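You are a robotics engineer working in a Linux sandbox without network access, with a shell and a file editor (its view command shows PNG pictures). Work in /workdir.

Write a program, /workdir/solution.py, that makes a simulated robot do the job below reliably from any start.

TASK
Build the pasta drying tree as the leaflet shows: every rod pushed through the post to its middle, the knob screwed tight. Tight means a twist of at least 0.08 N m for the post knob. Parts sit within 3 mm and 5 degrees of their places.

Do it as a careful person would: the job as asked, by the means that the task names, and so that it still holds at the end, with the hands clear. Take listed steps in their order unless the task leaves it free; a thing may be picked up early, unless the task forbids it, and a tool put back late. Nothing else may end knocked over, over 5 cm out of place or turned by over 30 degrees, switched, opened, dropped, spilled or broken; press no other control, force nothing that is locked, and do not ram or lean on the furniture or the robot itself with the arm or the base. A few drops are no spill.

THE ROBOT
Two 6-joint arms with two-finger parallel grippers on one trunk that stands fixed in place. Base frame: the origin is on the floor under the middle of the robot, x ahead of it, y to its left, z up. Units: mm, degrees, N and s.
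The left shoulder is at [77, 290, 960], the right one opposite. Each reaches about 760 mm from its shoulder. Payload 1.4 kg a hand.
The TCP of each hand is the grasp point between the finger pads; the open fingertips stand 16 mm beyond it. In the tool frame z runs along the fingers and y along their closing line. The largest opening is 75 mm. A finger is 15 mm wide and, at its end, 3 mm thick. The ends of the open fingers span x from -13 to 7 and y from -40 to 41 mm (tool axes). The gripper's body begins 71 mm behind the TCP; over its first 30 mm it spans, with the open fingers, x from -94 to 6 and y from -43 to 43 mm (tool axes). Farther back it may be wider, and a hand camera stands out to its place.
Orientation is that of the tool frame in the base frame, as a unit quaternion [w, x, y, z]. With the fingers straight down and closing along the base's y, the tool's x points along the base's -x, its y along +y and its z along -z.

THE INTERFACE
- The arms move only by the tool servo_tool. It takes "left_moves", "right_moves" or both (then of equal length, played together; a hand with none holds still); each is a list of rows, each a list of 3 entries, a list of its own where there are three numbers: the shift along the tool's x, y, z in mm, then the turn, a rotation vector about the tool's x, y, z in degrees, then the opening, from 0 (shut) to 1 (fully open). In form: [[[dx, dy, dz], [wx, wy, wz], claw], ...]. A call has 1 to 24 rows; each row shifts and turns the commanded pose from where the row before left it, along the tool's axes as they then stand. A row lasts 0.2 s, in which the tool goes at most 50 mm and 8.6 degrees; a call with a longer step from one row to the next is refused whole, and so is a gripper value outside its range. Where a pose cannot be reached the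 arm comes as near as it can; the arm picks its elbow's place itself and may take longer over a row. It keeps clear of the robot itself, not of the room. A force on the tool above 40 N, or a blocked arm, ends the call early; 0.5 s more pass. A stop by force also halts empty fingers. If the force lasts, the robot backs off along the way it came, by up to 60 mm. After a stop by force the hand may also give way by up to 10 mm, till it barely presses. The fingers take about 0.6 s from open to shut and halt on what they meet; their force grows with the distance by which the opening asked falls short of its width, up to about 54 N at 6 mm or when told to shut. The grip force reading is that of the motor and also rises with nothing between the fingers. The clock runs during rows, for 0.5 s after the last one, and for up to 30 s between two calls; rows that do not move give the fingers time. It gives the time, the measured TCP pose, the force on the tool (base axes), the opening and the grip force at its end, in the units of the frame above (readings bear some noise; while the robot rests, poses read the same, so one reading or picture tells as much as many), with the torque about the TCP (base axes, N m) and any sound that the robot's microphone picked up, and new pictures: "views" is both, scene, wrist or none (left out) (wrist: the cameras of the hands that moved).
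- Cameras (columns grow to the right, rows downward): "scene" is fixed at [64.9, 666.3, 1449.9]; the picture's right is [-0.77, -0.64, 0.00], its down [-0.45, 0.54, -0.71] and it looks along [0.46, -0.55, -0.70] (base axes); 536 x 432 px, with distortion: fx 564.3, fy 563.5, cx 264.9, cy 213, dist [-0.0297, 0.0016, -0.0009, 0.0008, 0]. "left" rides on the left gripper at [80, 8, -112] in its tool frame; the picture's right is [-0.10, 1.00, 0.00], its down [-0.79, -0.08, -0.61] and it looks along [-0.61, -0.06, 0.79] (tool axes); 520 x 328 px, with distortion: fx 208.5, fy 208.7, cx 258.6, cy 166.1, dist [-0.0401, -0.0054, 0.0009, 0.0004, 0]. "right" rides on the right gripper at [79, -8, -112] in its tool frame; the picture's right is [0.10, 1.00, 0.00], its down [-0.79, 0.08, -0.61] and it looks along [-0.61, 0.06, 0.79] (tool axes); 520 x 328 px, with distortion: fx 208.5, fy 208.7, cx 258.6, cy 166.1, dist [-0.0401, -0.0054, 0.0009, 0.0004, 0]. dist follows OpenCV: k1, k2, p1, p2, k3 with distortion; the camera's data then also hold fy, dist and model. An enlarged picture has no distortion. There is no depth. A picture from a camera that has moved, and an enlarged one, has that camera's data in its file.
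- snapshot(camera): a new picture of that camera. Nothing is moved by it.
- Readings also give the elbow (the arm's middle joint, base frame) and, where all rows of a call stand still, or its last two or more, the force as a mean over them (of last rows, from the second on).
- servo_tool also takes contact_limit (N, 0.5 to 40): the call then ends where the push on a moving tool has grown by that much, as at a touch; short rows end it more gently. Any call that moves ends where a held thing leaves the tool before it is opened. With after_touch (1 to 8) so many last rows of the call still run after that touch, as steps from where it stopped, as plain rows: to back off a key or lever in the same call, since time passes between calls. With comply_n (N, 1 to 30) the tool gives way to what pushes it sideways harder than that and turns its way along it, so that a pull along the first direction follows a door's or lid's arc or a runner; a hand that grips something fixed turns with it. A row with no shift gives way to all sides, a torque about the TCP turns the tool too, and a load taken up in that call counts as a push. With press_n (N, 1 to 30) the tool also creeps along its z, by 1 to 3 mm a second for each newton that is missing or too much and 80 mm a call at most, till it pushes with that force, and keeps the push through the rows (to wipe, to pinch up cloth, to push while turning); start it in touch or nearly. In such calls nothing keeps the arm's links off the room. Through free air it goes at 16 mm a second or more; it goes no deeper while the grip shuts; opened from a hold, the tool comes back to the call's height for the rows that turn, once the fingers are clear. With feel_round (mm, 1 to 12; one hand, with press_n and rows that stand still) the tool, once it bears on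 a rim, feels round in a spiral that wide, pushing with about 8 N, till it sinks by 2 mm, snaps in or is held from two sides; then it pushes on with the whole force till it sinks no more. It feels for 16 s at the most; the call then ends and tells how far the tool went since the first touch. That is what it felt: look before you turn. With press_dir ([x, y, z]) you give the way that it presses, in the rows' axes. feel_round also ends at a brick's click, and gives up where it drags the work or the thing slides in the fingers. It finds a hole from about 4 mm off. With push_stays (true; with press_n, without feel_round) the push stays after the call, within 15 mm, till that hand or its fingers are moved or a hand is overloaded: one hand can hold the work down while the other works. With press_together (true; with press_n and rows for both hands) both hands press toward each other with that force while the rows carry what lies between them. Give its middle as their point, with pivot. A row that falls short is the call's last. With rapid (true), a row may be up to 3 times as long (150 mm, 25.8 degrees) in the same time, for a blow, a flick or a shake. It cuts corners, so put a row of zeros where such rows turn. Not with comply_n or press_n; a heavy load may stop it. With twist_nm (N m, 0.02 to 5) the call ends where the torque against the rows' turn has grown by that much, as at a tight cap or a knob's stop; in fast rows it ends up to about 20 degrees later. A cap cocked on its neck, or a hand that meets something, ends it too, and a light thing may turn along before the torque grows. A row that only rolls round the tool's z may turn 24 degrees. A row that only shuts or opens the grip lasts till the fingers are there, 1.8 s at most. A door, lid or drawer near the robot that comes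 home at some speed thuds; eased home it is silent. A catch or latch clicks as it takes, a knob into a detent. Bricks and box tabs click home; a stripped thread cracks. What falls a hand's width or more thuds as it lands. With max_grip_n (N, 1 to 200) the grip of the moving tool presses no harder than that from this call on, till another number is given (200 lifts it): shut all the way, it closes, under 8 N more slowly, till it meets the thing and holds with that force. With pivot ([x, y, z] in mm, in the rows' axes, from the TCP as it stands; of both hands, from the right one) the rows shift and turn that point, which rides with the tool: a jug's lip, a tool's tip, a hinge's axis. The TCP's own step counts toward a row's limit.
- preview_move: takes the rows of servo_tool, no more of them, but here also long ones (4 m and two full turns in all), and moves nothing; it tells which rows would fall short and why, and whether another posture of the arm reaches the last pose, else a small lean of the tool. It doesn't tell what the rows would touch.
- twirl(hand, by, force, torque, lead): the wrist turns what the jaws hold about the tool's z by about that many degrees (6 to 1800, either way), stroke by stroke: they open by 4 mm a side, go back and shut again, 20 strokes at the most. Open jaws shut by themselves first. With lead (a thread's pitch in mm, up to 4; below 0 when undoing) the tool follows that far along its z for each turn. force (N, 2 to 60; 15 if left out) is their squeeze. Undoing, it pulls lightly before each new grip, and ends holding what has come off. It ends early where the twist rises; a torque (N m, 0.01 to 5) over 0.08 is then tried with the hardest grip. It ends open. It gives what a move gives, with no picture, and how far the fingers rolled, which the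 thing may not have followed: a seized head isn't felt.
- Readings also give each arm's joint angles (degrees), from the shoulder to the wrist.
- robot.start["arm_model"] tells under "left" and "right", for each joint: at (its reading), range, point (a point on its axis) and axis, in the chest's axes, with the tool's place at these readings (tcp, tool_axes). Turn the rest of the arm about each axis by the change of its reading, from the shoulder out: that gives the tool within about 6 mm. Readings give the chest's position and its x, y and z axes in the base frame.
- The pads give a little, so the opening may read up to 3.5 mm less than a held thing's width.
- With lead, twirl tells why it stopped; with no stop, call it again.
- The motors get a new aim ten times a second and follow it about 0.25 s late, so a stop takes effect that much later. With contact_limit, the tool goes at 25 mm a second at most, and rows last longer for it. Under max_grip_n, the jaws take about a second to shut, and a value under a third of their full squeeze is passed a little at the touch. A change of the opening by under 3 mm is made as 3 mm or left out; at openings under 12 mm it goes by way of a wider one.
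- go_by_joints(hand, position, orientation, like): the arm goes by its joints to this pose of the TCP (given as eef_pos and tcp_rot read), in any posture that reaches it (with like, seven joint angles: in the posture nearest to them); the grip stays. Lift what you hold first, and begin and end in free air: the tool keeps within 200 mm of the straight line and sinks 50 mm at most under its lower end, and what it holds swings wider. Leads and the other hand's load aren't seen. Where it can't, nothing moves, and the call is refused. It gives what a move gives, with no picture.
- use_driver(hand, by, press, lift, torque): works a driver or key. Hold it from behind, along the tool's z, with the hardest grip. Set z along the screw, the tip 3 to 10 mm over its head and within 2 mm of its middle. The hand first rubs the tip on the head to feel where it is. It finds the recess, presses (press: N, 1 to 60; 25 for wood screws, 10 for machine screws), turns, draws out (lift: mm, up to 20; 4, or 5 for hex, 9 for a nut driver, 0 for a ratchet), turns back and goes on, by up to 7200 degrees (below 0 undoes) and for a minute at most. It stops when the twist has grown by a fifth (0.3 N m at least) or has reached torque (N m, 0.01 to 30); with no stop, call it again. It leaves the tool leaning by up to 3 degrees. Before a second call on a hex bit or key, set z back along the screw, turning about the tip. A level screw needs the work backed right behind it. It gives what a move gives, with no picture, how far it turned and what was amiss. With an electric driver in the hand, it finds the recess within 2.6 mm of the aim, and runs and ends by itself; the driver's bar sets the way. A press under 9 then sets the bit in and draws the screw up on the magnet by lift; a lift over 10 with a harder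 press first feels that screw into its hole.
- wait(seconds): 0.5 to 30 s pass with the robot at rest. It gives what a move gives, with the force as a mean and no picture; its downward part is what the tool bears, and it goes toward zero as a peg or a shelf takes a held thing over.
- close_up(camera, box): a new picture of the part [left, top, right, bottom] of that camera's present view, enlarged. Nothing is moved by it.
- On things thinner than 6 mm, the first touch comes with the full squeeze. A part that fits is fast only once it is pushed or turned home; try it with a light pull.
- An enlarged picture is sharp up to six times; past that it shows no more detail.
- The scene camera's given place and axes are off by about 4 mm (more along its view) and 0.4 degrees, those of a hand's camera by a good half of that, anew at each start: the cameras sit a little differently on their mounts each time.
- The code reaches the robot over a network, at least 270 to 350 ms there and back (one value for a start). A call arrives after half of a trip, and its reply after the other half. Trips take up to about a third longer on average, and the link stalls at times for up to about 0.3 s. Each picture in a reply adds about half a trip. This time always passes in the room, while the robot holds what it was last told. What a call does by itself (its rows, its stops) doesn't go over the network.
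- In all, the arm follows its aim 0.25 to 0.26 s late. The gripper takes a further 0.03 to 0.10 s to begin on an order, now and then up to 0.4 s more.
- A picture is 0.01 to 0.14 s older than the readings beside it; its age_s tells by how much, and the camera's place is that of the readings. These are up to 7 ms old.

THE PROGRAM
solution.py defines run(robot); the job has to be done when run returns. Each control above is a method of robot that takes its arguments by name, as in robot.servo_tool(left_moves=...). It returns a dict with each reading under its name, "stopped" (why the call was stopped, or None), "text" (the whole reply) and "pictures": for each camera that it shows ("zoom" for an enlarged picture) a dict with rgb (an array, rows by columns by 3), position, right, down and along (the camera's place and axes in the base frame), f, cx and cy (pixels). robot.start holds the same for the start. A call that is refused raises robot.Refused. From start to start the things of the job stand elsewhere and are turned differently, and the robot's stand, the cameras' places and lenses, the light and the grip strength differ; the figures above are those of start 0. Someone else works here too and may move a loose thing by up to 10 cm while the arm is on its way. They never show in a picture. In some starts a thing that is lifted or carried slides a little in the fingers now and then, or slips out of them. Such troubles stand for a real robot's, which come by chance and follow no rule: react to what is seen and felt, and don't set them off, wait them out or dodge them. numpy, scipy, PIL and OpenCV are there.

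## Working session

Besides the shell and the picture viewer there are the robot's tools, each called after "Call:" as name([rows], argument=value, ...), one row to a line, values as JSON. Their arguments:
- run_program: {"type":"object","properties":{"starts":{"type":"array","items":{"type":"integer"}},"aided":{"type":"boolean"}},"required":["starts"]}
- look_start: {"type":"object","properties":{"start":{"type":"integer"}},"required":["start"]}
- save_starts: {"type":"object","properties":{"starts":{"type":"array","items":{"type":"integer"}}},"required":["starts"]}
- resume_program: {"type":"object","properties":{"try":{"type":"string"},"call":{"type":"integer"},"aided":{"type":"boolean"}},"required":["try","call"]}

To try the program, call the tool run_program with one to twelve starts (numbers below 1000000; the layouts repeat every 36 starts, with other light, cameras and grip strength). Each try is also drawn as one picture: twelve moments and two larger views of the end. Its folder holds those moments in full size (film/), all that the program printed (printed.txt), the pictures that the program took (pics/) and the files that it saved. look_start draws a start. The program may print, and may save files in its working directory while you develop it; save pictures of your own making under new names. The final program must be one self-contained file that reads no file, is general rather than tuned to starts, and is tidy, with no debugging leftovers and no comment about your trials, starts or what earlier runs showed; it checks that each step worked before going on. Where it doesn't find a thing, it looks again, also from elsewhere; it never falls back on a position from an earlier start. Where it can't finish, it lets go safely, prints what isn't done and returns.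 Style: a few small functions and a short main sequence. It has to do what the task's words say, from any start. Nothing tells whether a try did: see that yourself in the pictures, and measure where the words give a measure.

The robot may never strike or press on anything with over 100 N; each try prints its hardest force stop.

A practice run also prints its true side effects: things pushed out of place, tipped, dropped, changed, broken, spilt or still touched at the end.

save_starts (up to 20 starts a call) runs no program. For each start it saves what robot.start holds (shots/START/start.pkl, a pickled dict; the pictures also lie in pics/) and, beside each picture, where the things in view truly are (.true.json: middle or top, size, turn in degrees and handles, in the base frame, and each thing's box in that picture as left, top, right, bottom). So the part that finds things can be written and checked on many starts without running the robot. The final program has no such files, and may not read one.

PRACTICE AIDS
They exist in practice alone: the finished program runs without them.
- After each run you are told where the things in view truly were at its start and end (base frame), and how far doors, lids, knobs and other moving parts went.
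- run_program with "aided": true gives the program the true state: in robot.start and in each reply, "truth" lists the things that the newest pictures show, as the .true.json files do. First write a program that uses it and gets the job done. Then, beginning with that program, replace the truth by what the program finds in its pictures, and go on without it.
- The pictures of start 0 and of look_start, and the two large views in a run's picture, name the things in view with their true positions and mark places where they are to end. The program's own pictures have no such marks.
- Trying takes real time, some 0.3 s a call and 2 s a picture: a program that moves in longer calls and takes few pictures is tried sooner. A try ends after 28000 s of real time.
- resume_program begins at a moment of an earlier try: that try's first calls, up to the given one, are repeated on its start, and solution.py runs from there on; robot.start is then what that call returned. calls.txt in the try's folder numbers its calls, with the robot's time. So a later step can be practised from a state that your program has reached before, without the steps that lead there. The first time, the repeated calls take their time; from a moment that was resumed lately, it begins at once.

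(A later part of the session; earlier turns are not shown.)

```bash
cd /workdir; grep -v observe runs/012*/log.txt | cut -c1-200; grep observe runs/012*/log.txt | head -5
```

```text
[60] rel [-0.56 -2.15 23.63 -0.47 -0.05 -0.21] lag [ 3.05 -2.54  3.73  0.6   0.07 -0.28]
[62] rel [ 0.7  -0.04 25.53  0.07  0.01  0.47] lag [ 3.49 -2.33  4.8   0.51  0.02 -0.6 ]
[64] rel [ 0.7  -0.79 26.31  0.34  1.   -1.  ] lag [ 5.46 -2.58  4.09  0.53  0.08 -0.2 ]
[66] rel [ 0.45  0.78 28.97  0.05 -0.9   0.87] lag [ 4.28 -1.7   2.61  0.29  0.12 -0.62]
[68] rel [-2.01  0.4  25.83  0.24  0.83 -0.85] lag [ 4.05 -1.9   3.75  0.5   0.18  0.05]
[71]    down 14 [ 0.84 -0.97 13.5  -0.29 -0.29  0.55] [ 0.5 -0.5 -0.5] []
[73]    down 22 [ 0.82 -0.92  9.98 -0.47 -0.07  0.57] [0.1 0.6 1.2] []
[75]    down 31 [ 0.48 -1.11  9.62 -0.4   0.02  0.47] [-0.8  1.1  5.2] []
[75] [('lower foot', [416.0, 43.0, 764.0], -31.0, 0), ('cross foot', [416.0, 43.0, 774.0], -120.0, 1)]
[78] rel [ 0.53 -0.69 27.35 -0.06 -0.26  0.02] lag [ 4.6  -0.9   3.03  0.11  0.01 -0.78]
[80] rel [ 0.85  0.37 27.7  -0.23  0.28 -0.13] lag [ 3.28 -1.12  3.16  0.49  0.29 -0.52]
[82]    down 14 [ 0.44  0.28 13.65 -0.34  0.12  0.17] [ 0.1  0.1 -1. ] []
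[84]    down 22 [-0.1  -1.28  6.06 -0.55 -0.31  0.25] [-0.1  0.6 -0.6] []
[86]    down 31 [-0.16 -0.29  0.41 -0.58 -0.72  0.38] [-0.4  0.9  2. ] []
[86] [('lower foot', [417.0, 42.0, 764.0], -30.0, 0), ('cross foot', [417.0, 42.0, 764.0], -120.0, 1)]
[89] rel [ 0.41  0.99 27.47 -0.03 -0.74  0.16] lag [ 3.46 -0.7   4.1   0.32  0.31 -0.54]
[91] rel [-0.18  1.29 26.68 -0.    0.4  -0.1 ] lag [ 3.78 -0.19  3.84  0.37  0.18 -0.68]
[93]    down 14 [-0.26  1.   11.85  0.08  0.68 -0.33] [0.4 0.6 1.1] []
[95]    down 22 [-0.07  1.3  11.64  0.23  0.75 -0.31] [-0.3  0.1  5.9] []
[97]    down 31 [ 0.06  1.79 11.57  0.37  0.69 -0.24] [-0.8  1.4  8.3] []
[97] [('lower foot', [417.0, 42.0, 764.0], -30.0, 0), ('cross foot', [419.0, 40.0, 776.0], -120.0, 1)]
[100] rel [ 0.44  0.26 26.51  0.19  0.72 -0.16] lag [ 3.18 -0.58  4.19  0.26  0.11 -0.72]
[102] rel [ 1.33 -1.15 27.05 -0.28  0.15 -0.33] lag [ 4.94 -0.42  2.9   0.43  0.09 -0.95]
[104]    down 14 [ 0.99 -1.14 13.1  -0.34  0.17 -0.26] [ 0.  -0.6  0. ] []
[106]    down 22 [ 0.67 -0.97 10.05 -0.38  0.27 -0.21] [-0.4  0.1  1.7] []
[108]    down 31 [ 0.52 -1.07 -0.53 -0.78  0.43 -0.41] [ 0.7 -0.3  3.1] []
[108] [('lower foot', [417.0, 42.0, 764.0], -30.0, 0), ('cross foot', [416.0, 42.0, 764.0], -120.0, 1)]
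[111] rel [ 0.54 -0.03 27.39 -0.57  0.06 -0.43] lag [ 5.37  0.03  2.42  0.48 -0.01 -0.96]
[113] rel [ 2.38  0.63 27.94  0.4  -0.72 -0.25] lag [ 2.61 -0.77  3.25  0.48 -0.02 -0.16]
[115] rel [ 2.19 -0.77 26.13 -0.12  0.47  0.09] lag [ 2.97 -0.69  3.74  0.42  0.14 -0.45]
[117] rel [ 2.04  0.77 26.4   0.4  -0.1  -0.38] lag [ 5.01  0.28  3.18  0.12 -0.04 -0.2 ]
[119] rel [ 2.04  0.24 28.3  -0.56 -0.02  0.23] lag [ 3.65  0.38  2.07  0.41 -0.01 -0.74]
[122]    down 14 [ 0.76 -1.47 11.15  0.27  0.49 -0.72] [-0.6  0.2 -0.5] []
[124]    down 22 [ 0.58 -1.    4.76  0.44  0.93 -0.89] [-0.2  0.2 -0.3] []
[126]    down 31 [ 0.61 -0.96 -0.29  0.37  0.68 -0.73] [1.2 0.9 2.5] []
[126] [('lower foot', [416.0, 42.0, 764.0], -30.0, 0), ('cross foot', [416.0, 42.0, 765.0], -120.0, 0)]
[129] rel [ 0.53 -0.14 25.74  0.49  0.68 -0.78] lag [ 4.94 -1.26  3.2   0.57  0.33  0.19]
[131] rel [ 1.73 -3.12 26.64  0.   -0.26  0.37] lag [ 4.96 -1.77  3.33  0.2   0.1  -0.39]
[133] rel [-0.75 -1.55 27.23 -0.15  0.11 -0.03] lag [ 5.88 -1.29  2.51  0.36  0.2  -0.2 ]
[135] rel [-0.45 -1.04 27.79  0.19  0.23 -0.14] lag [ 4.12 -0.98  2.79  0.34  0.22 -0.04]
[137] rel [ 0.61 -3.17 26.82 -0.28 -0.69  0.4 ] lag [ 4.3  -1.85  2.81  0.36 -0.1  -0.41]
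[140]    down 14 [-0.33 -2.75 12.89  0.14  0.34 -0.28] [ 0.9 -0.1 -0.2] []
[142]    down 22 [-0.06 -1.05  6.59  0.31  0.49 -0.59] [ 0.5  0.7 -1.1] []
[144]    down 31 [ 0.04 -1.01 -0.69  0.39  0.45 -0.48] [ 2.4 -0.4  1.7] []
[144] [('lower foot', [416.0, 43.0, 764.0], -30.0, 0), ('cross foot', [415.0, 43.0, 764.0], -120.0, 0)]
[147] rel [ 0.36 -1.1  26.82  0.55  0.49 -0.92] lag [ 3.06 -2.98  3.42  0.43  0.12  0.42]
[149] rel [ 2.85  2.73 27.74 -0.18 -0.72  0.65] lag [ 3.3  -1.85  2.73  0.16 -0.08 -0.29]
[151] rel [ 0.7   1.36 27.16  0.16  0.27 -0.31] lag [ 3.41 -2.63  2.62  0.36  0.16  0.29]
[153] rel [ 2.39  1.59 26.33 -0.04 -0.18  0.28] lag [ 3.1  -3.19  3.48  0.32 -0.04 -0.01]
[155] rel [ 1.79  2.6  27.92  0.42  0.19 -0.08] lag [ 2.56 -2.41  2.65  0.04  0.14  0.27]
[158]    down 14 [ 2.42  2.62 24.02  0.09 -0.47 -0.02] [-0.1 -0.2  5.2] []
[160]    down 22 [ 2.77  3.03 23.5   0.11  0.57  0.26] [-1.8  0.4  7. ] []
[162]    down 31 [ 3.94  3.59 17.2   0.13  2.49 -0.75] [-1.6  0.1  7.3] []
[162] [('lower foot', [415.0, 43.0, 764.0], -30.0, 0), ('cross foot', [416.0, 38.0, 785.0], -119.0, 8)]
[60] observe ['lower foot', 'cross foot'] [-0.06 -0.77 -0.89  0.05  0.04 -0.07  0.99  0.3  -0.56  0.15 -0.06 -0.22] [(68, 0.88), (39, 0.62)]
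[62] observe ['lower foot', 'cross foot'] [ 0.    0.32  0.14  0.03  0.06 -0.09  0.25  0.04 -0.14  0.09  0.1   0.06] [(69, 0.88), (35, 0.55)]
[64] observe ['lower foot', 'cross foot'] [ 0.49  2.29 -0.25 -0.02 -0.01  0.08  0.48 -0.37 -0.63  0.17  0.91 -0.56] [(72, 0.91), (43, 0.65)]
[66] observe ['lower foot', 'cross foot'] [-0.14  0.22  0.23  0.04  0.02  0.1  -0.01  0.15  0.29  0.03 -0.9   0.48] [(66, 0.89), (47, 0.73)]
[68] observe ['lower foot', 'cross foot'] [-0.15 -2.59  0.11  0.07  0.03 -0.25 -0.14 -0.07 -0.21  0.05  0.85 -0.41] [(69, 0.85), (44, 0.67)]
```

```bash
cd /workdir; ls; wc -l src/*.py dev/*.py; cat src/m1_geom.py
```

```text
dev
pics
runs
shots
solution.py
src
start0
survey.py
  254 src/m1_geom.py
  200 src/m2_vision.py
  188 src/m3_arm.py
  222 src/m4_cell.py
   87 src/m5_hands.py
   36 dev/base0.py
   28 dev/c1.py
   14 dev/draw.py
   20 dev/e1.py
    7 dev/e2.py
   23 dev/e3.py
   18 dev/e4.py
   15 dev/f1.py
    8 dev/f2.py
   10 dev/f3.py
   14 dev/g1.py
   43 dev/g2.py
   43 dev/g3.py
   24 dev/g4.py
   21 dev/g5.py
   51 dev/harness.py
   29 dev/kin.py
   30 dev/lib.py
   13 dev/plot.py
    5 dev/see.py
   11 dev/t1.py
   40 dev/t10.py
   10 dev/t11.py
   12 dev/t12.py
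    9 dev/t13.py
    9 dev/t14.py
   27 dev/t15.py
   11 dev/t16.py
    8 dev/t2.py
   12 dev/t3.py
   38 dev/t4.py
   11 dev/t5.py
    5 dev/t6.py
   18 dev/t7.py
   37 dev/t8.py
   10 dev/t9.py
   19 dev/util.py
   90 dev/vis0.py
 1780 total
"""Builds the pasta drying tree: two feet, the post, eight rods and the knob.

Poses are 4 x 4 matrices in the base frame; units are mm, degrees, N and s.
Parts are measured by fitting their known outlines to edges in the pictures.
"""
import contextlib
import copy
import itertools

import cv2
import numpy as np
from numpy.linalg import inv, norm
from scipy.optimize import least_squares
from scipy.spatial.distance import cdist
from scipy.spatial.transform import Rotation


class Trouble(Exception):
    """A step did not work."""


# ---------------------------------------------------------------- frames

X, Y, Z = np.eye(3)


def shift(*p):
    T = np.eye(4)
    T[:3, 3] = p[0] if len(p) == 1 else p
    return T


def turn(axis, degrees):
    """A turn about an axis; an array of angles gives an array of poses."""
    vector = np.multiply.outer(np.radians(degrees), np.asarray(axis, float))
    T = np.zeros(vector.shape[:-1] + (4, 4)) + np.eye(4)
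    T[..., :3, :3] = cv2.Rodrigues(vector)[0] if vector.ndim == 1 else Rotation.from_rotvec(vector).as_matrix()
    return T


def twist(v):
    return shift(v[:3]) @ turn(v[3:6], 1)


def untwist(T):
    return np.r_[T[:3, 3], Rotation.from_matrix(T[:3, :3]).as_rotvec(degrees=True)]


def between(A, B, part):
    """The pose part of the way from A to B."""
    return A @ twist(part * untwist(inv(A) @ B))


def frame(origin, x, z):
    """The pose with this origin and z axis whose x axis is nearest to x."""
    T = shift(origin)
    y = unit(np.cross(z, x))
    T[:3, :3] = np.column_stack([np.cross(y, unit(z)), y, unit(z)])
    return T


def apply(T, points):
    return np.asarray(points) @ T[:3, :3].T + T[:3, 3]


def unit(v):
    return v / np.maximum(norm(v, axis=-1, keepdims=True), 1e-9)


def heading(v):
    return np.degrees(np.arctan2(v[1], v[0]))


def wrap(degrees, period=360):
    return (degrees + period / 2) % period - period / 2


def ramp(x, low, high):
    return np.clip((x - low) / (high - low), 0, 1)


def grid(*axes):
    return np.array(list(itertools.product(*axes)), float)


# ---------------------------------------------------------------- the kit

TABLE_Z, BOARD_Z = 740, 752
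RACK_Y = (-195, -235, -275, -315, -355, 275, 315, 355)
RACK = [shift(0, y, 13) @ turn(Y, 90) for y in RACK_Y]     # rods, in the board's frame
CRADLE = frame([138, 143, 22], Z, -Y)                      # the post, in the board's frame
POST_R, POST_TOP, TENON = 18, 290, (12, 8, 22)             # the post's origin is at its shoulder
HOLES = [shift(0, 0, 130 + 20 * i) @ turn(Z, a) @ turn(Y, 90)
         for i, a in enumerate((0, 90, 45, 135, 22.5, 112.5, 67.5, 157.5))]
ROD_R, ROD_END, ROD_RING = 5, 140, 21
KNOB = [(12, 0), (12, 13)], [(11, 13.5), (17, 20), (17, 29), (15, 32.5), (8, 38)]   # radius and height

# An outline is a table with a row for each edge point: place, tangent (anticlockwise
# round the thing as the eye sees it), the kind of edge, and whether the eye can see it.
WOOD, PALE, DARK, BLUE, CREASE, GREY = range(6)


def edges(points, tangents, kind, seen=True):
    n = len(points)
    return np.column_stack([points, np.broadcast_to(tangents, (n, 3)),
                            np.broadcast_to(kind, n), np.broadcast_to(seen, n)])


def moved(T, outline):
    return np.column_stack([apply(T, outline[:, :3]), outline[:, 3:6] @ T[:3, :3].T, outline[:, 6:]])


def seen_at(T, shape):
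    """The outline of a shape that has the pose T in the eye's frame."""
    return moved(T, shape(inv(T)[:3, 3]))


def line(a, b, n):
    return np.linspace(a, b, n + 2)[1:-1]


def circle(n):
    t = np.arange(n) * 2 * np.pi / n
    return np.column_stack([np.cos(t), np.sin(t), 0 * t])


def ridge(points, n1, n2, eye, kind):
    """The edge between two faces with the normals n1 and n2."""
    a, b = ((unit(eye - points) * n).sum(1) for n in (n1, n2))
    front, back = np.maximum(a, b), np.minimum(a, b)
    return edges(points, np.cross(n1, n2) * np.sign(a - b)[:, None],
                 np.where(back > 0, CREASE, kind), (front > .1) & ((back < 0) | (back > .15)))


def flanks(r, z0, z1, n, eye, kind):
    """The two sides of a cylinder along z."""
    spread = np.degrees(np.arccos(min(1, r / norm(eye[:2]))))
    feet = [(s, r * turn(Z, heading(eye) + s * spread)[:3, 0]) for s in (1, -1)]
    return np.vstack([edges(line(p + z0 * Z, p + z1 * Z, n), s * Z, kind) for s, p in feet])


def block(low, high, counts, eye, kind):
    corner, out = np.array([low, high], float), []
    for (k, i, j), a, b in itertools.product(((0, 1, 2), (1, 2, 0), (2, 0, 1)), (0, 1), (0, 1)):
        ends = corner.copy()
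        ends[:, i], ends[:, j] = corner[a, i], corner[b, j]
        out.append(ridge(line(*ends, counts[k]), np.eye(3)[i] * (2 * a - 1),
                         np.eye(3)[j] * (2 * b - 1), eye, kind))
    return np.vstack(out)


def only(outline, keep):
    outline[:, 7] *= keep
    return outline


def behind_block(points, eye, low, high):
    """Whether a block lies between each point and the eye."""
    ray = eye - points
    a, b = ((np.array(corner) - points) / np.where(np.abs(ray) < 1e-6, 1e-6, ray) for corner in (low, high))
    return np.maximum(np.minimum(a, b).max(1), 0) < np.maximum(a, b).min(1)


def behind_balls(points, eye, balls):
    """Whether one of the balls lies between each point and the eye."""
    ray, reach = unit(points - eye), norm(points - eye, axis=1)
    along = np.clip(ray @ (balls[:, :3] - eye).T, 0, reach[:, None] - 6)
    square = ((balls[:, :3] - eye) ** 2).sum(1) - 2 * along * (ray @ (balls[:, :3] - eye).T) + along ** 2
    return (square < balls[:, 3] ** 2).any(1)


def turned_shape(profiles, eye, n, kind):
    """The outline of convex bodies turned about z."""
    to_eye = inv(frame(eye, X + .3 * Y + .1 * Z, -eye))

    def flat(points):
        local = apply(to_eye, points)
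        return np.float32(local[:, :2] / local[:, 2:] * 1e3)

    bodies = [np.vstack([r * circle(48) + z * Z for r, z in profile]) for profile in profiles]
    hulls = [b[cv2.convexHull(flat(b), clockwise=True, returnPoints=False)[:, 0]] for b in bodies]
    out = []
    for hull in hulls:
        side = np.roll(hull, -1, 0) - hull
        run = np.r_[0, np.cumsum(norm(np.roll(flat(hull), -1, 0) - flat(hull), axis=1))]
        k, part = np.divmod(np.interp(np.arange(n) / n * run[-1], run, np.arange(len(run))), 1)
        points = hull[k.astype(int)] + part[:, None] * side[k.astype(int)]
        others = [flat(h) for h in hulls if h is not hull]
        free = [all(cv2.pointPolygonTest(h, tuple(p.tolist()), False) < 0 for h in others) for p in flat(points)]
        out.append(edges(points, unit(side[k.astype(int)]), kind, free))
    return np.vstack(out)


def fingers_shape(eye):
    """The open fingers in the tool's frame, as the hand's own camera sees them."""
    sides = [([-5.2, 37.5, 14.9], [-43.3, 37.5, -40.5]), ([8.4, 43.9, -15.4], [7.2, 40.8, 7]),
             ([9.2, 58.4, -52.4], [8.4, 43.9, -15.4])]
    return np.vstack([edges(line(a, b, 10) * [1, s, 1], s * unit(np.subtract(b, a)) * [1, s, 1], GREY)
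                      for a, b in sides for s in (1, -1)])


def knob_shape(eye):
    return turned_shape(KNOB, eye, 40, WOOD)


def board_shape(eye):
    plate = block([-170, -400, -12], [170, 400, 0], (14, 36, 0), eye, BLUE)
    rods = [moved(T, rod_shape(apply(inv(T), eye), 12)) for T in RACK]
    post = moved(CRADLE, post_shape(apply(inv(CRADLE), eye), 16, 4))
    return np.vstack([only(plate, plate[:, 6] == BLUE), post] + rods)


def foot_shape(eye, notch_up):
    """A foot along x, about its middle."""
    out = []
    for low, high in ((-110, -22.4), (22.4, 110)):
        b = block([low, -22, -12], [high, 22, 12], (14, 7, 2), eye, WOOD)
        at_notch = np.abs(b[:, 0]) < 22.5
        b[at_notch, 6] = CREASE
        out.append(only(b, ~at_notch | notch_up & (b[:, 2] > 11.9)))
    top = 0 if notch_up else 12
    u, v = (12.4, 8.4) if notch_up else (8.4, 12.4)
    for s in (1, -1):
        out.append(ridge(line([-22, 22 * s, top], [22, 22 * s, top], 6), Z, s * Y, eye, WOOD))
        out.append(edges(line([s * u, -v, top], [s * u, v, top], 5), s * Y, DARK, eye[2] > top))
        out.append(edges(line([-u, s * v, top], [u, s * v, top], 5), -s * X, DARK, eye[2] > top))
    out = np.vstack(out)
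    return only(out, ~(behind_block(out[:, :3], eye, [-109, -21.5, -11.5], [-23, 21.5, 11.5])
                       | behind_block(out[:, :3], eye, [23, -21.5, -11.5], [109, 21.5, 11.5])))


def post_shape(eye, along=50, round_hole=12):
    out = [flanks(POST_R, 0, POST_TOP, along, eye, WOOD)]
    c = circle(2 * round_hole)
    for z, up in ((0, -Z), (POST_TOP - .5, Z)):
        rim = ridge((POST_R - .3) * c + z * Z, c, up, eye, WOOD)
        out.append(only(rim, rim[:, 6] == WOOD))
    c = circle(round_hole)
    mouth = 5.27 * c + np.outer(np.sqrt(POST_R ** 2 - (5.27 * c[:, 1]) ** 2), Z)
    normal = mouth * [0, 1, 1] / POST_R
    for hole, flip in itertools.product(HOLES, (0, 180)):
        T = hole @ turn(X, flip)
        facing = (unit(apply(inv(T), eye) - mouth) * normal).sum(1)
        out.append(moved(T, edges(mouth, np.cross(normal, c), DARK, facing > .25)))
    return np.vstack(out)


def rod_shape(eye, along=70):
    """A rod along z, about its middle."""
    c, out = circle(max(6, along // 4)), [flanks(ROD_R, 2 - ROD_END, ROD_END - 2, along, eye, PALE)]
    for s in (1, -1):
        tip = ridge(3.5 * c + s * ROD_END * Z, unit(c + s * Z), s * Z, eye, PALE)
        out.append(only(tip, tip[:, 6] == PALE))
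    return np.vstack(out)
```

```bash
cd /workdir; cat src/m2_vision.py
```

```text
# ---------------------------------------------------------------- pictures

class View:
    """A picture, its camera's pose, and soft maps of the colours that matter."""

    def __init__(self, picture, pose, balance):
        self.pose = pose
        self.focal = np.array([picture["f"], picture.get("fy", picture["f"])])
        self.centre = np.array([picture["cx"], picture["cy"]])
        self.dist = picture.get("dist", np.zeros(5))
        self.size = np.array(picture["rgb"].shape[1::-1])
        rgb = cv2.GaussianBlur(np.float32(picture["rgb"] * balance), (0, 0), .7) + 3
        robot = cv2.morphologyEx(np.float32(classes(rgb)[..., 3]), cv2.MORPH_OPEN, np.ones((5, 5)))
        self.layers = np.dstack([rgb, robot])

    def pixel(self, local):
        """Pixels of points given in the camera's frame."""
        x, y = (local[..., i] / np.maximum(local[..., 2], 1e-3) for i in (0, 1))
        k1, k2, p1, p2 = self.dist[:4]
        r = np.minimum(x * x + y * y, 3.2)
        g = 1 + k1 * r + k2 * r * r
        return np.stack([x * g + 2 * p1 * x * y + p2 * (r + 2 * x * x),
                         y * g + p1 * (r + 2 * y * y) + 2 * p2 * x * y], -1) * self.focal + self.centre

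    def project(self, points):
        return self.pixel(apply(inv(self.pose), points))

    def shows(self, uv):
        return ((uv > 2) & (uv < self.size - 3)).all(-1)

    def box(self, points):
        """The part of the picture, in its own proportions, that holds these points."""
        uv = np.clip(self.project(points), 0, self.size)
        half = self.size * np.clip((np.ptp(uv, axis=0) / self.size).max() + .04, 1 / 6, .98) / 2
        middle = np.clip((uv.min(0) + uv.max(0)) / 2, half, self.size - half)
        return np.r_[middle - half, middle + half].round(1).tolist()

    def sample(self, uv):
        flat = np.float32(np.clip(uv, -9, 999)).reshape(len(uv), -1, 2)
        return cv2.remap(self.layers, flat, None, cv2.INTER_LINEAR,
                         borderMode=cv2.BORDER_REPLICATE).reshape(uv.shape[:-1] + (4,))

    def colours(self, points):
        """Blue, wood and pale at these places; all zero where a place is hidden or out of view."""
        uv = self.project(points)
        return classes(self.sample(uv)[..., :3])[..., :3] * self.shows(uv)[..., None]


def camera_pose(picture):
    return frame(picture["position"], picture["right"], np.array(picture["along"]))


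def classes(rgb):
    """How far each colour is that of the board, dark wood, pale wood and the robot."""
    warm, red = np.log(rgb[..., 0] / rgb[..., 2]), np.log(rgb[..., 0] / rgb[..., 1])
    blue, wood = ramp(-red, .12, .19), ramp(red, .19, .26)
    grey = (1 - blue) * ramp(-warm, -.12, -.02) * ramp(-rgb.mean(-1), -125, -105)
    return np.stack([blue, wood, ramp(warm, .12, .27) * (1 - wood), grey], -1)


def white_balance(rgb):
    """Gains that give the board, the bluest large thing in the picture, its own colour."""
    c = cv2.blur(np.float32(rgb), (5, 5)).reshape(-1, 3) + 3
    c = c[c.mean(1) > 45]
    red = np.log(c[:, 0] / c[:, 1])
    board = np.median(c[red < np.percentile(red, 1) + .06], 0)
    return np.exp([-.24, 0, .18]) * board[1] / board


def find_edges(view, outline, reach):
    """For each outline point: the likeliest edge across it, the normal, a weight, and if it shows."""
    uv = view.pixel(outline[:, :3])
    tangent = unit(view.pixel(outline[:, :3] + .1 * outline[:, 3:6]) - uv)
    normal = tangent[:, ::-1] * [-1, 1]
    steps = np.arange(-int(reach) - 4, int(reach) + 5.)
    across = uv[:, None] + steps[:, None] * normal[:, None]
    c = sum(view.sample(across + k * tangent[:, None]) for k in (-1.5, 0, 1.5)) / 3
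    c, grey = c[..., :3], c[..., 3]
    slope, steps = norm(c[:, 4:-2] - c[:, 2:-4], axis=2), steps[3:-3]
    warm, light = np.log(c[..., 0] / c[..., 2]), np.log(c.sum(2))
    inner, outer = warm[:, 1:-5], warm[:, 5:-1]
    darker, clear = light[:, 5:-1] - light[:, 1:-5], 1 - grey[:, 6:]
    likely = np.choose(outline[:, 6:7].astype(int), [
        ramp(inner, -.15, .2) * ramp(inner - outer + np.abs(darker), 0, .15) * clear,
        ramp(inner, 0, .2) * ramp(inner - outer - darker, 0, .2) * clear,
        ramp(darker, .1, .4) * ramp(outer, .1, .3),
        ramp(-inner, .1, .25) * ramp(outer - inner, .1, .4),
        .5 * ramp(np.minimum(inner, outer), .2, .4),
        grey[:, :-6] * clear])
    peak = (slope >= np.roll(slope, 1, 1)) & (slope > np.roll(slope, -1, 1))
    score = (peak * np.sqrt(slope) * likely * np.exp(-.5 * (steps / reach) ** 2))[:, 1:-1]
    rows, best = np.arange(len(uv)), score.argmax(1) + 1
    a, b, c = (slope[rows, best + k] for k in (-1, 0, 1))
    offset = steps[best] + np.clip(.5 * (a - c) / np.minimum(a - 2 * b + c, -1e-6), -.5, .5)
    hidden = grey[:, len(steps) // 2:len(steps) // 2 + 7].max(1) > .7
    shows = (outline[:, 7] > 0) & (outline[:, 2] > 20) & view.shows(uv)
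    weight = shows * ramp(b * likely[rows, best], 4, 20) * (score.max(1) > 0)
    return uv + offset[:, None] * normal, normal, weight, shows & ~hidden


class Fit:
    """Parameters x that lay the things of a model on the edges in some views.

    model(x) lists (pose, shape) pairs, or (pose, shape, view) for what only one view shows.
    x is drawn to zero with the given spread; reaches are the search widths in pixels.
    """

    def __init__(self, views, model, spread, reaches, start=None):
        self.x = np.zeros(len(spread)) if start is None else np.array(start, float)
        prior = np.diag(1 / np.square(np.array(spread, float)))
        for reach in reaches:
            r, weight, shows, J = self.linearise(views, model, reach)
            step = np.zeros(len(spread))
            for scale in np.geomspace(reach / 2, max(.6, reach / 8), 6):
                w = weight / (1 + ((r + J @ step) / scale) ** 2) ** 2
                self.information = J.T @ (J * w[:, None]) + prior
                step = -np.linalg.solve(self.information, J.T @ (w * r) + prior @ self.x)
            self.x = self.x + step
        self.good = (weight > .2) & (np.abs(r + J @ step) < 1.2)
        self.count, self.shows = self.good.sum(), shows | self.good
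        self.share = self.count / max(1, self.shows.sum())
        self.poses = [thing[0] for thing in model(self.x)]

    def linearise(self, views, model, reach):
        nudged = [model(self.x + d) for d in 1e-3 * np.eye(len(self.x))]
        out, self.owner = [], []
        for view, (k, (pose, shape, *only_in)) in itertools.product(views, enumerate(model(self.x))):
            if only_in and view not in only_in:
                continue
            to_camera = inv(view.pose)
            outline = shape(inv(to_camera @ pose)[:3, 3])
            outline = outline[outline[:, 7] > 0]
            edge, normal, weight, shows = find_edges(view, moved(to_camera @ pose, outline), reach)
            r = [((view.pixel(apply(to_camera @ T, outline[:, :3])) - edge) * normal).sum(1) * (weight > 0)
                 for T in [pose] + [things[k][0] for things in nudged]]
            out.append((r[0], weight, shows, (np.column_stack(r[1:]) - r[0][:, None]) / 1e-3))
            self.owner += [k] * len(weight)
        return [np.concatenate(column) for column in zip(*out)]

    def support(self, k):
        """How many edge points of thing k were found, and what share that is of those in view."""
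        mine = np.array(self.owner) == k
        return self.good[mine].sum(), self.good[mine].sum() / max(1, self.shows[mine].sum())


CELL = 4
MAP_X, MAP_Y = np.arange(60, 800, CELL), np.arange(-640, 640, CELL)


def plan_view(view, z):
    """The picture's colour classes as a map of the level z."""
    return view.colours(np.stack(np.meshgrid(MAP_X, MAP_Y, z, indexing="ij"), -1)[:, :, 0])


def best_matches(plan, template, extent, yaws, count=1):
    """Poses at which a template (a function of x and y) agrees best with a map, best first."""
    ticks = np.arange(-extent, extent + 1, CELL)
    cells = grid(ticks, ticks, [0])
    scores = []
    for yaw in yaws:
        kernel = template(*apply(turn(Z, -yaw), cells).T[:2]).reshape(len(ticks), len(ticks), -1)
        scores.append(sum(cv2.filter2D(np.float32(plan[..., c]), -1, np.float32(kernel[..., c]),
                                       borderType=cv2.BORDER_CONSTANT) for c in range(plan.shape[2])))
    scores, found = np.array(scores), []
    for _ in range(count):
        k, i, j = np.unravel_index(scores.argmax(), scores.shape)
        found.append(shift(MAP_X[i], MAP_Y[j], 0) @ turn(Z, yaws[k]))
        scores[:, max(0, i - 8):i + 9, max(0, j - 8):j + 9] = -np.inf
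    return found


def board_template(x, y):
    inside = (np.abs(x) < 170) & (np.abs(y) < 400)
    rim = (np.abs(x) < 200) & (np.abs(y) < 430) & ~inside
    rod = (np.abs(x) < 140) & (np.abs(y[:, None] - RACK_Y).min(1) < 7)
    return np.column_stack([inside - 2. * rim - 2. * rod, 0 * x, 2. * rim + 3. * rod - inside])


def fit_board(view, guess, reaches):
    return Fit([view], lambda x: [(guess @ twist(x), board_shape)], [30, 30, 30, 4, 4, 4], reaches)


def sight_board(view, guess=None):
    """The board's pose as this view has it, or None."""
    def guesses():
        if guess is not None:
            yield guess
        plan = plan_view(view, BOARD_Z + 8)
        flat = shift(BOARD_Z * Z) @ best_matches(plan, board_template, 440, np.arange(-12, 13, 2))[0]
        yield from (flat @ shift(x, y, 0) for x, y in grid((0, -15, 15), (0, -20, 20)))

    fits = []
    for T in guesses():
        fits.append(fit_board(view, T, (10, 6, 4, 2.5, 2)))
        if fits[-1].share > .8:
            break
    best = max(fits, key=lambda fit: fit.count)
    return best if best.count > 60 and best.share > .5 else None
```

```bash
cd /workdir; cat src/m3_arm.py
```

```text
# ---------------------------------------------------------------- the arms

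JOINT_RANGE = np.array([(-146, 171), (-86, 116), (16, 173), (-86, 86), (4, 176), (-116, 116)])
DEAD_BAND = np.array([.3, .9, .55, .5, .4, .45])           # how far friction lets a joint trail
FLANGE = shift(166.3, 0, -44) @ turn(Y, 90)
FULL_OPEN = 75


def chain(a, b, radius, end_radius=None):
    """Balls (x, y, z, radius) that fill a rod from a to b."""
    ends = np.array([[*a, radius], [*b, end_radius or radius]], float)
    return np.linspace(*ends, int(norm(ends[0, :3] - ends[1, :3]) / max(6, ends[:, 3].min())) + 2)


def carried(T, balls):
    out = np.einsum("...ij,nj->...ni", T[..., :3, :3], balls[:, :3]) + T[..., None, :3, 3]
    return np.concatenate([out, np.broadcast_to(balls[:, 3:], out.shape[:-1] + (1,))], -1)


def hand_pose(place, azimuth, pitch, roll=0):
    """The tool pointing that way and that far down; at no roll its camera hangs below it."""
    return shift(place) @ turn(Z, azimuth) @ turn(Y, 90 + pitch) @ turn(Z, roll)


UPPER_ARM = chain([0, 0, 60], [0, 0, 264], 42)
FOREARM = np.vstack([chain([0, 0, 0], [50, 0, 60], 42), chain([70, 0, 60], [245, 0, 60], 36)])
WRIST = np.vstack([chain([0, 0, 0], [74, 0, 50], 38), chain([74, 0, 0], [74, 0, 50], 38)])


def hand_balls(opening, side):
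    balls = [chain([-44, 0, -160], [-44, 0, -105], 34), chain([0, 0, -126], [70, 6 * side, -122], 12),
             [[86, 8 * side, -120, 22]]]
    for s in (1, -1):
        y = s * opening / 2
        balls += [chain([-74, 23 * s, -84], [-14, 23 * s, -84], 24),
                  chain([-3, y + 2 * s, 10], [-6, y + 7 * s, -58], 7, 13),
                  chain([-16, y + 4 * s, -12], [-46, y + 7 * s, -48], 9, 14),
                  chain([-30, y + 8 * s, -60], [-84, y + 5 * s, -66], 14)]
    return np.vstack(balls)


class Arm:
    """One arm with its hand and camera. Joint angles and poses are true ones, not as read."""

    def __init__(self, robot, name):
        self.robot, self.name, self.side = robot, name, 1 if name == "left" else -1
        self.base = self.base_as_read = shift(60, 300 * self.side, 960)
        self.offset = np.zeros(6)
        self.take_reading(robot.start)
        self.aim, self.goal, self.lead = self.as_read, self.q_read, np.zeros(6)
        self.opening = FULL_OPEN
        picture = robot.start["pictures"][name]
        self.camera = self.camera_as_read = inv(self.as_read) @ camera_pose(picture)
        self.balance = white_balance(picture["rgb"])
        self.wide = View(picture, np.eye(4), self.balance)

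    def links(self, q):
        q, s = np.asarray(q, float).T, self.side
        upper = self.base @ turn(Z, -s * q[0]) @ shift(20, 0, 0) @ turn(Y, q[1])
        fore = upper @ shift(0, 0, 264) @ turn(Y, q[2] - 90)
        wrist = fore @ shift(245, 0, 60) @ turn(Y, q[3])
        return upper, fore, wrist, wrist @ shift(74, 0, 0) @ turn(Z, s * (q[4] - 90)) @ turn(X, -s * q[5]) @ FLANGE

    def fk(self, q):
        return self.links(q)[3]

    def ik(self, T):
        """The joint angles for a pose; not a number where it is too far."""
        hand = inv(self.base) @ T @ inv(FLANGE)
        swing = heading(hand[:3, 3])
        hand = turn(Z, -swing) @ hand
        pitch, yaw, roll = Rotation.from_matrix(hand[:3, :3]).as_euler("YZX", degrees=True)
        x, _, z = hand[:3, 3] - [20, 0, 0] - 74 * turn(Y, pitch)[:3, 0]
        a, b, c = 264, np.hypot(245, 60), np.hypot(x, z)
        if not 30 < c < a + b:
            return np.full(6, np.nan)
        lean = heading([z, x]) - np.degrees(np.arccos((a * a + c * c - b * b) / (2 * a * c)))
        bend = heading([245, 60]) + np.degrees(np.arccos((c * c - a * a - b * b) / (2 * a * b)))
        return np.array([-self.side * swing, lean, bend, wrap(pitch - lean - bend + 90),
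                         90 + self.side * yaw, -self.side * roll])

    def slack(self, q):
        """How far the joints are from the ends of their ranges."""
        read = np.nan_to_num(q, nan=999) - self.offset
        return np.minimum(read - JOINT_RANGE[:, 0], JOINT_RANGE[:, 1] - read).min(-1)

    def balls(self, q, opening=None, load=np.zeros((0, 4))):
        hand = np.vstack([hand_balls(self.opening if opening is None else opening, self.side), load])
        return np.concatenate([carried(T, b) for T, b in zip(self.links(q), (UPPER_ARM, FOREARM, WRIST, hand))], -2)

    def take_reading(self, reply):
        w, x, y, z = reply[self.name + "_tcp_rot"]
        self.as_read = shift(reply[self.name + "_eef_pos"])
        self.as_read[:3, :3] = Rotation.from_quat([x, y, z, w]).as_matrix()
        self.q_read = self.ik(self.base @ inv(self.base_as_read) @ self.as_read)
        self.width = reply[self.name + "_width"]
        self.force = np.array(reply[self.name + "_wrist_force"])

    @property
    def q(self):
        return self.q_read + self.offset

    @property
    def tool(self):
        return self.fk(self.q)

    def rows(self, path):
        """Rows that lead the joints along a path, each a dead band ahead of where it is wanted."""
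        rows = []
        for q in np.asarray(path) - self.offset:
            self.lead = np.clip(self.lead + 6 * (q - self.goal), -DEAD_BAND, DEAD_BAND)
            aim = self.base_as_read @ inv(self.base) @ self.fk(q + self.lead)
            step = untwist(inv(self.aim) @ aim)
            count = int(max(norm(step[:3]) / 48, norm(step[3:]) / 8.3)) + 1
            for left in range(count, 0, -1):
                step = untwist(inv(self.aim) @ aim) / left
                rows.append([step[:3].tolist(), step[3:].tolist(), self.opening / FULL_OPEN])
                self.aim = self.aim @ twist(step)
            self.goal = q
        return rows

    def play(self, path, **options):
        rows = self.rows(path)
        for first in range(0, len(rows), 24):
            reply = self.robot.servo_tool(**{self.name + "_moves": rows[first:first + 24]}, **options)
            self.take_reading(reply)
            if reply["stopped"]:
                self.take_up()
                raise Trouble(f"the {self.name} arm was stopped: {reply['stopped']}")
        return reply

    def take_up(self):
        """Sets the command to where the arm stands, after a call that left it elsewhere."""
        x, y, z, w = Rotation.from_matrix(self.as_read[:3, :3]).as_quat()
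        self.aim, self.goal, self.lead = self.as_read, self.q_read, np.zeros(6)
        self.take_reading(self.robot.go_by_joints(hand=self.name, position=self.aim[:3, 3].tolist(),
                                                  orientation=[w, x, y, z]))

    def straight(self, poses, step):
        """Joint angles along straight lines through the poses, so many mm a row."""
        path = []
        for A, B in zip(poses, poses[1:]):
            move = untwist(inv(A) @ B)
            count = int(max(norm(move[:3]), 4 * norm(move[3:])) / step) + 1
            path += [self.ik(A @ twist(move * (k + 1) / count)) for k in range(count)]

    def glide(self, *poses, step=12, **options):
        path = self.straight([self.fk(self.goal + self.offset), *poses], step)
        if self.slack(path).min() < -1.5:
            raise Trouble(f"out of the {self.name} arm's reach")
        return self.play(np.vstack([path, path[-1]]), **options)

    def close_in(self, start, end, play=1.2):
        """Comes from start to end so that every joint stops out of a slow, steady motion."""
        a, b = self.ik(start), self.ik(end)
        a = b + np.sign(a - b) * np.maximum(np.abs(a - b), play)
        return self.play(np.vstack([np.linspace(self.goal + self.offset, a, 4)[1:], a, np.linspace(a, b, 10)[1:], b]))

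    def sweep(self, *stations):
        """Goes by the joints through the stations, easing in and out."""
        stations = [self.goal + self.offset, *stations]
        path = []
        for a, b in zip(stations, stations[1:]):
            count = int(np.abs(b - a).max() / 5) + 3
            path += [a + (b - a) * (1 - np.cos(np.pi * (k + 1) / count)) / 2 for k in range(count)]
        return self.play(path + [path[-1]])

    def set_fingers(self, opening, **options):
        self.opening = opening
        self.play([self.goal + self.offset] * 3, **options)
        return self.width

    def camera_at(self, q_read):
        return self.fk(q_read + self.offset) @ self.camera

    def look(self, at=None):
        """A picture; enlarged to just these points, if any are given."""
        pose = self.camera_at(self.q_read)
        if at is None:
            picture = self.robot.snapshot(camera=self.name)["pictures"][self.name]
        else:
            picture = self.robot.close_up(camera=self.name, box=self.wide.box(apply(inv(pose), at)))["pictures"]["zoom"]
        view = View(picture, pose, self.balance)
        view.arm, view.q_read = self, self.q_read
        return view
```

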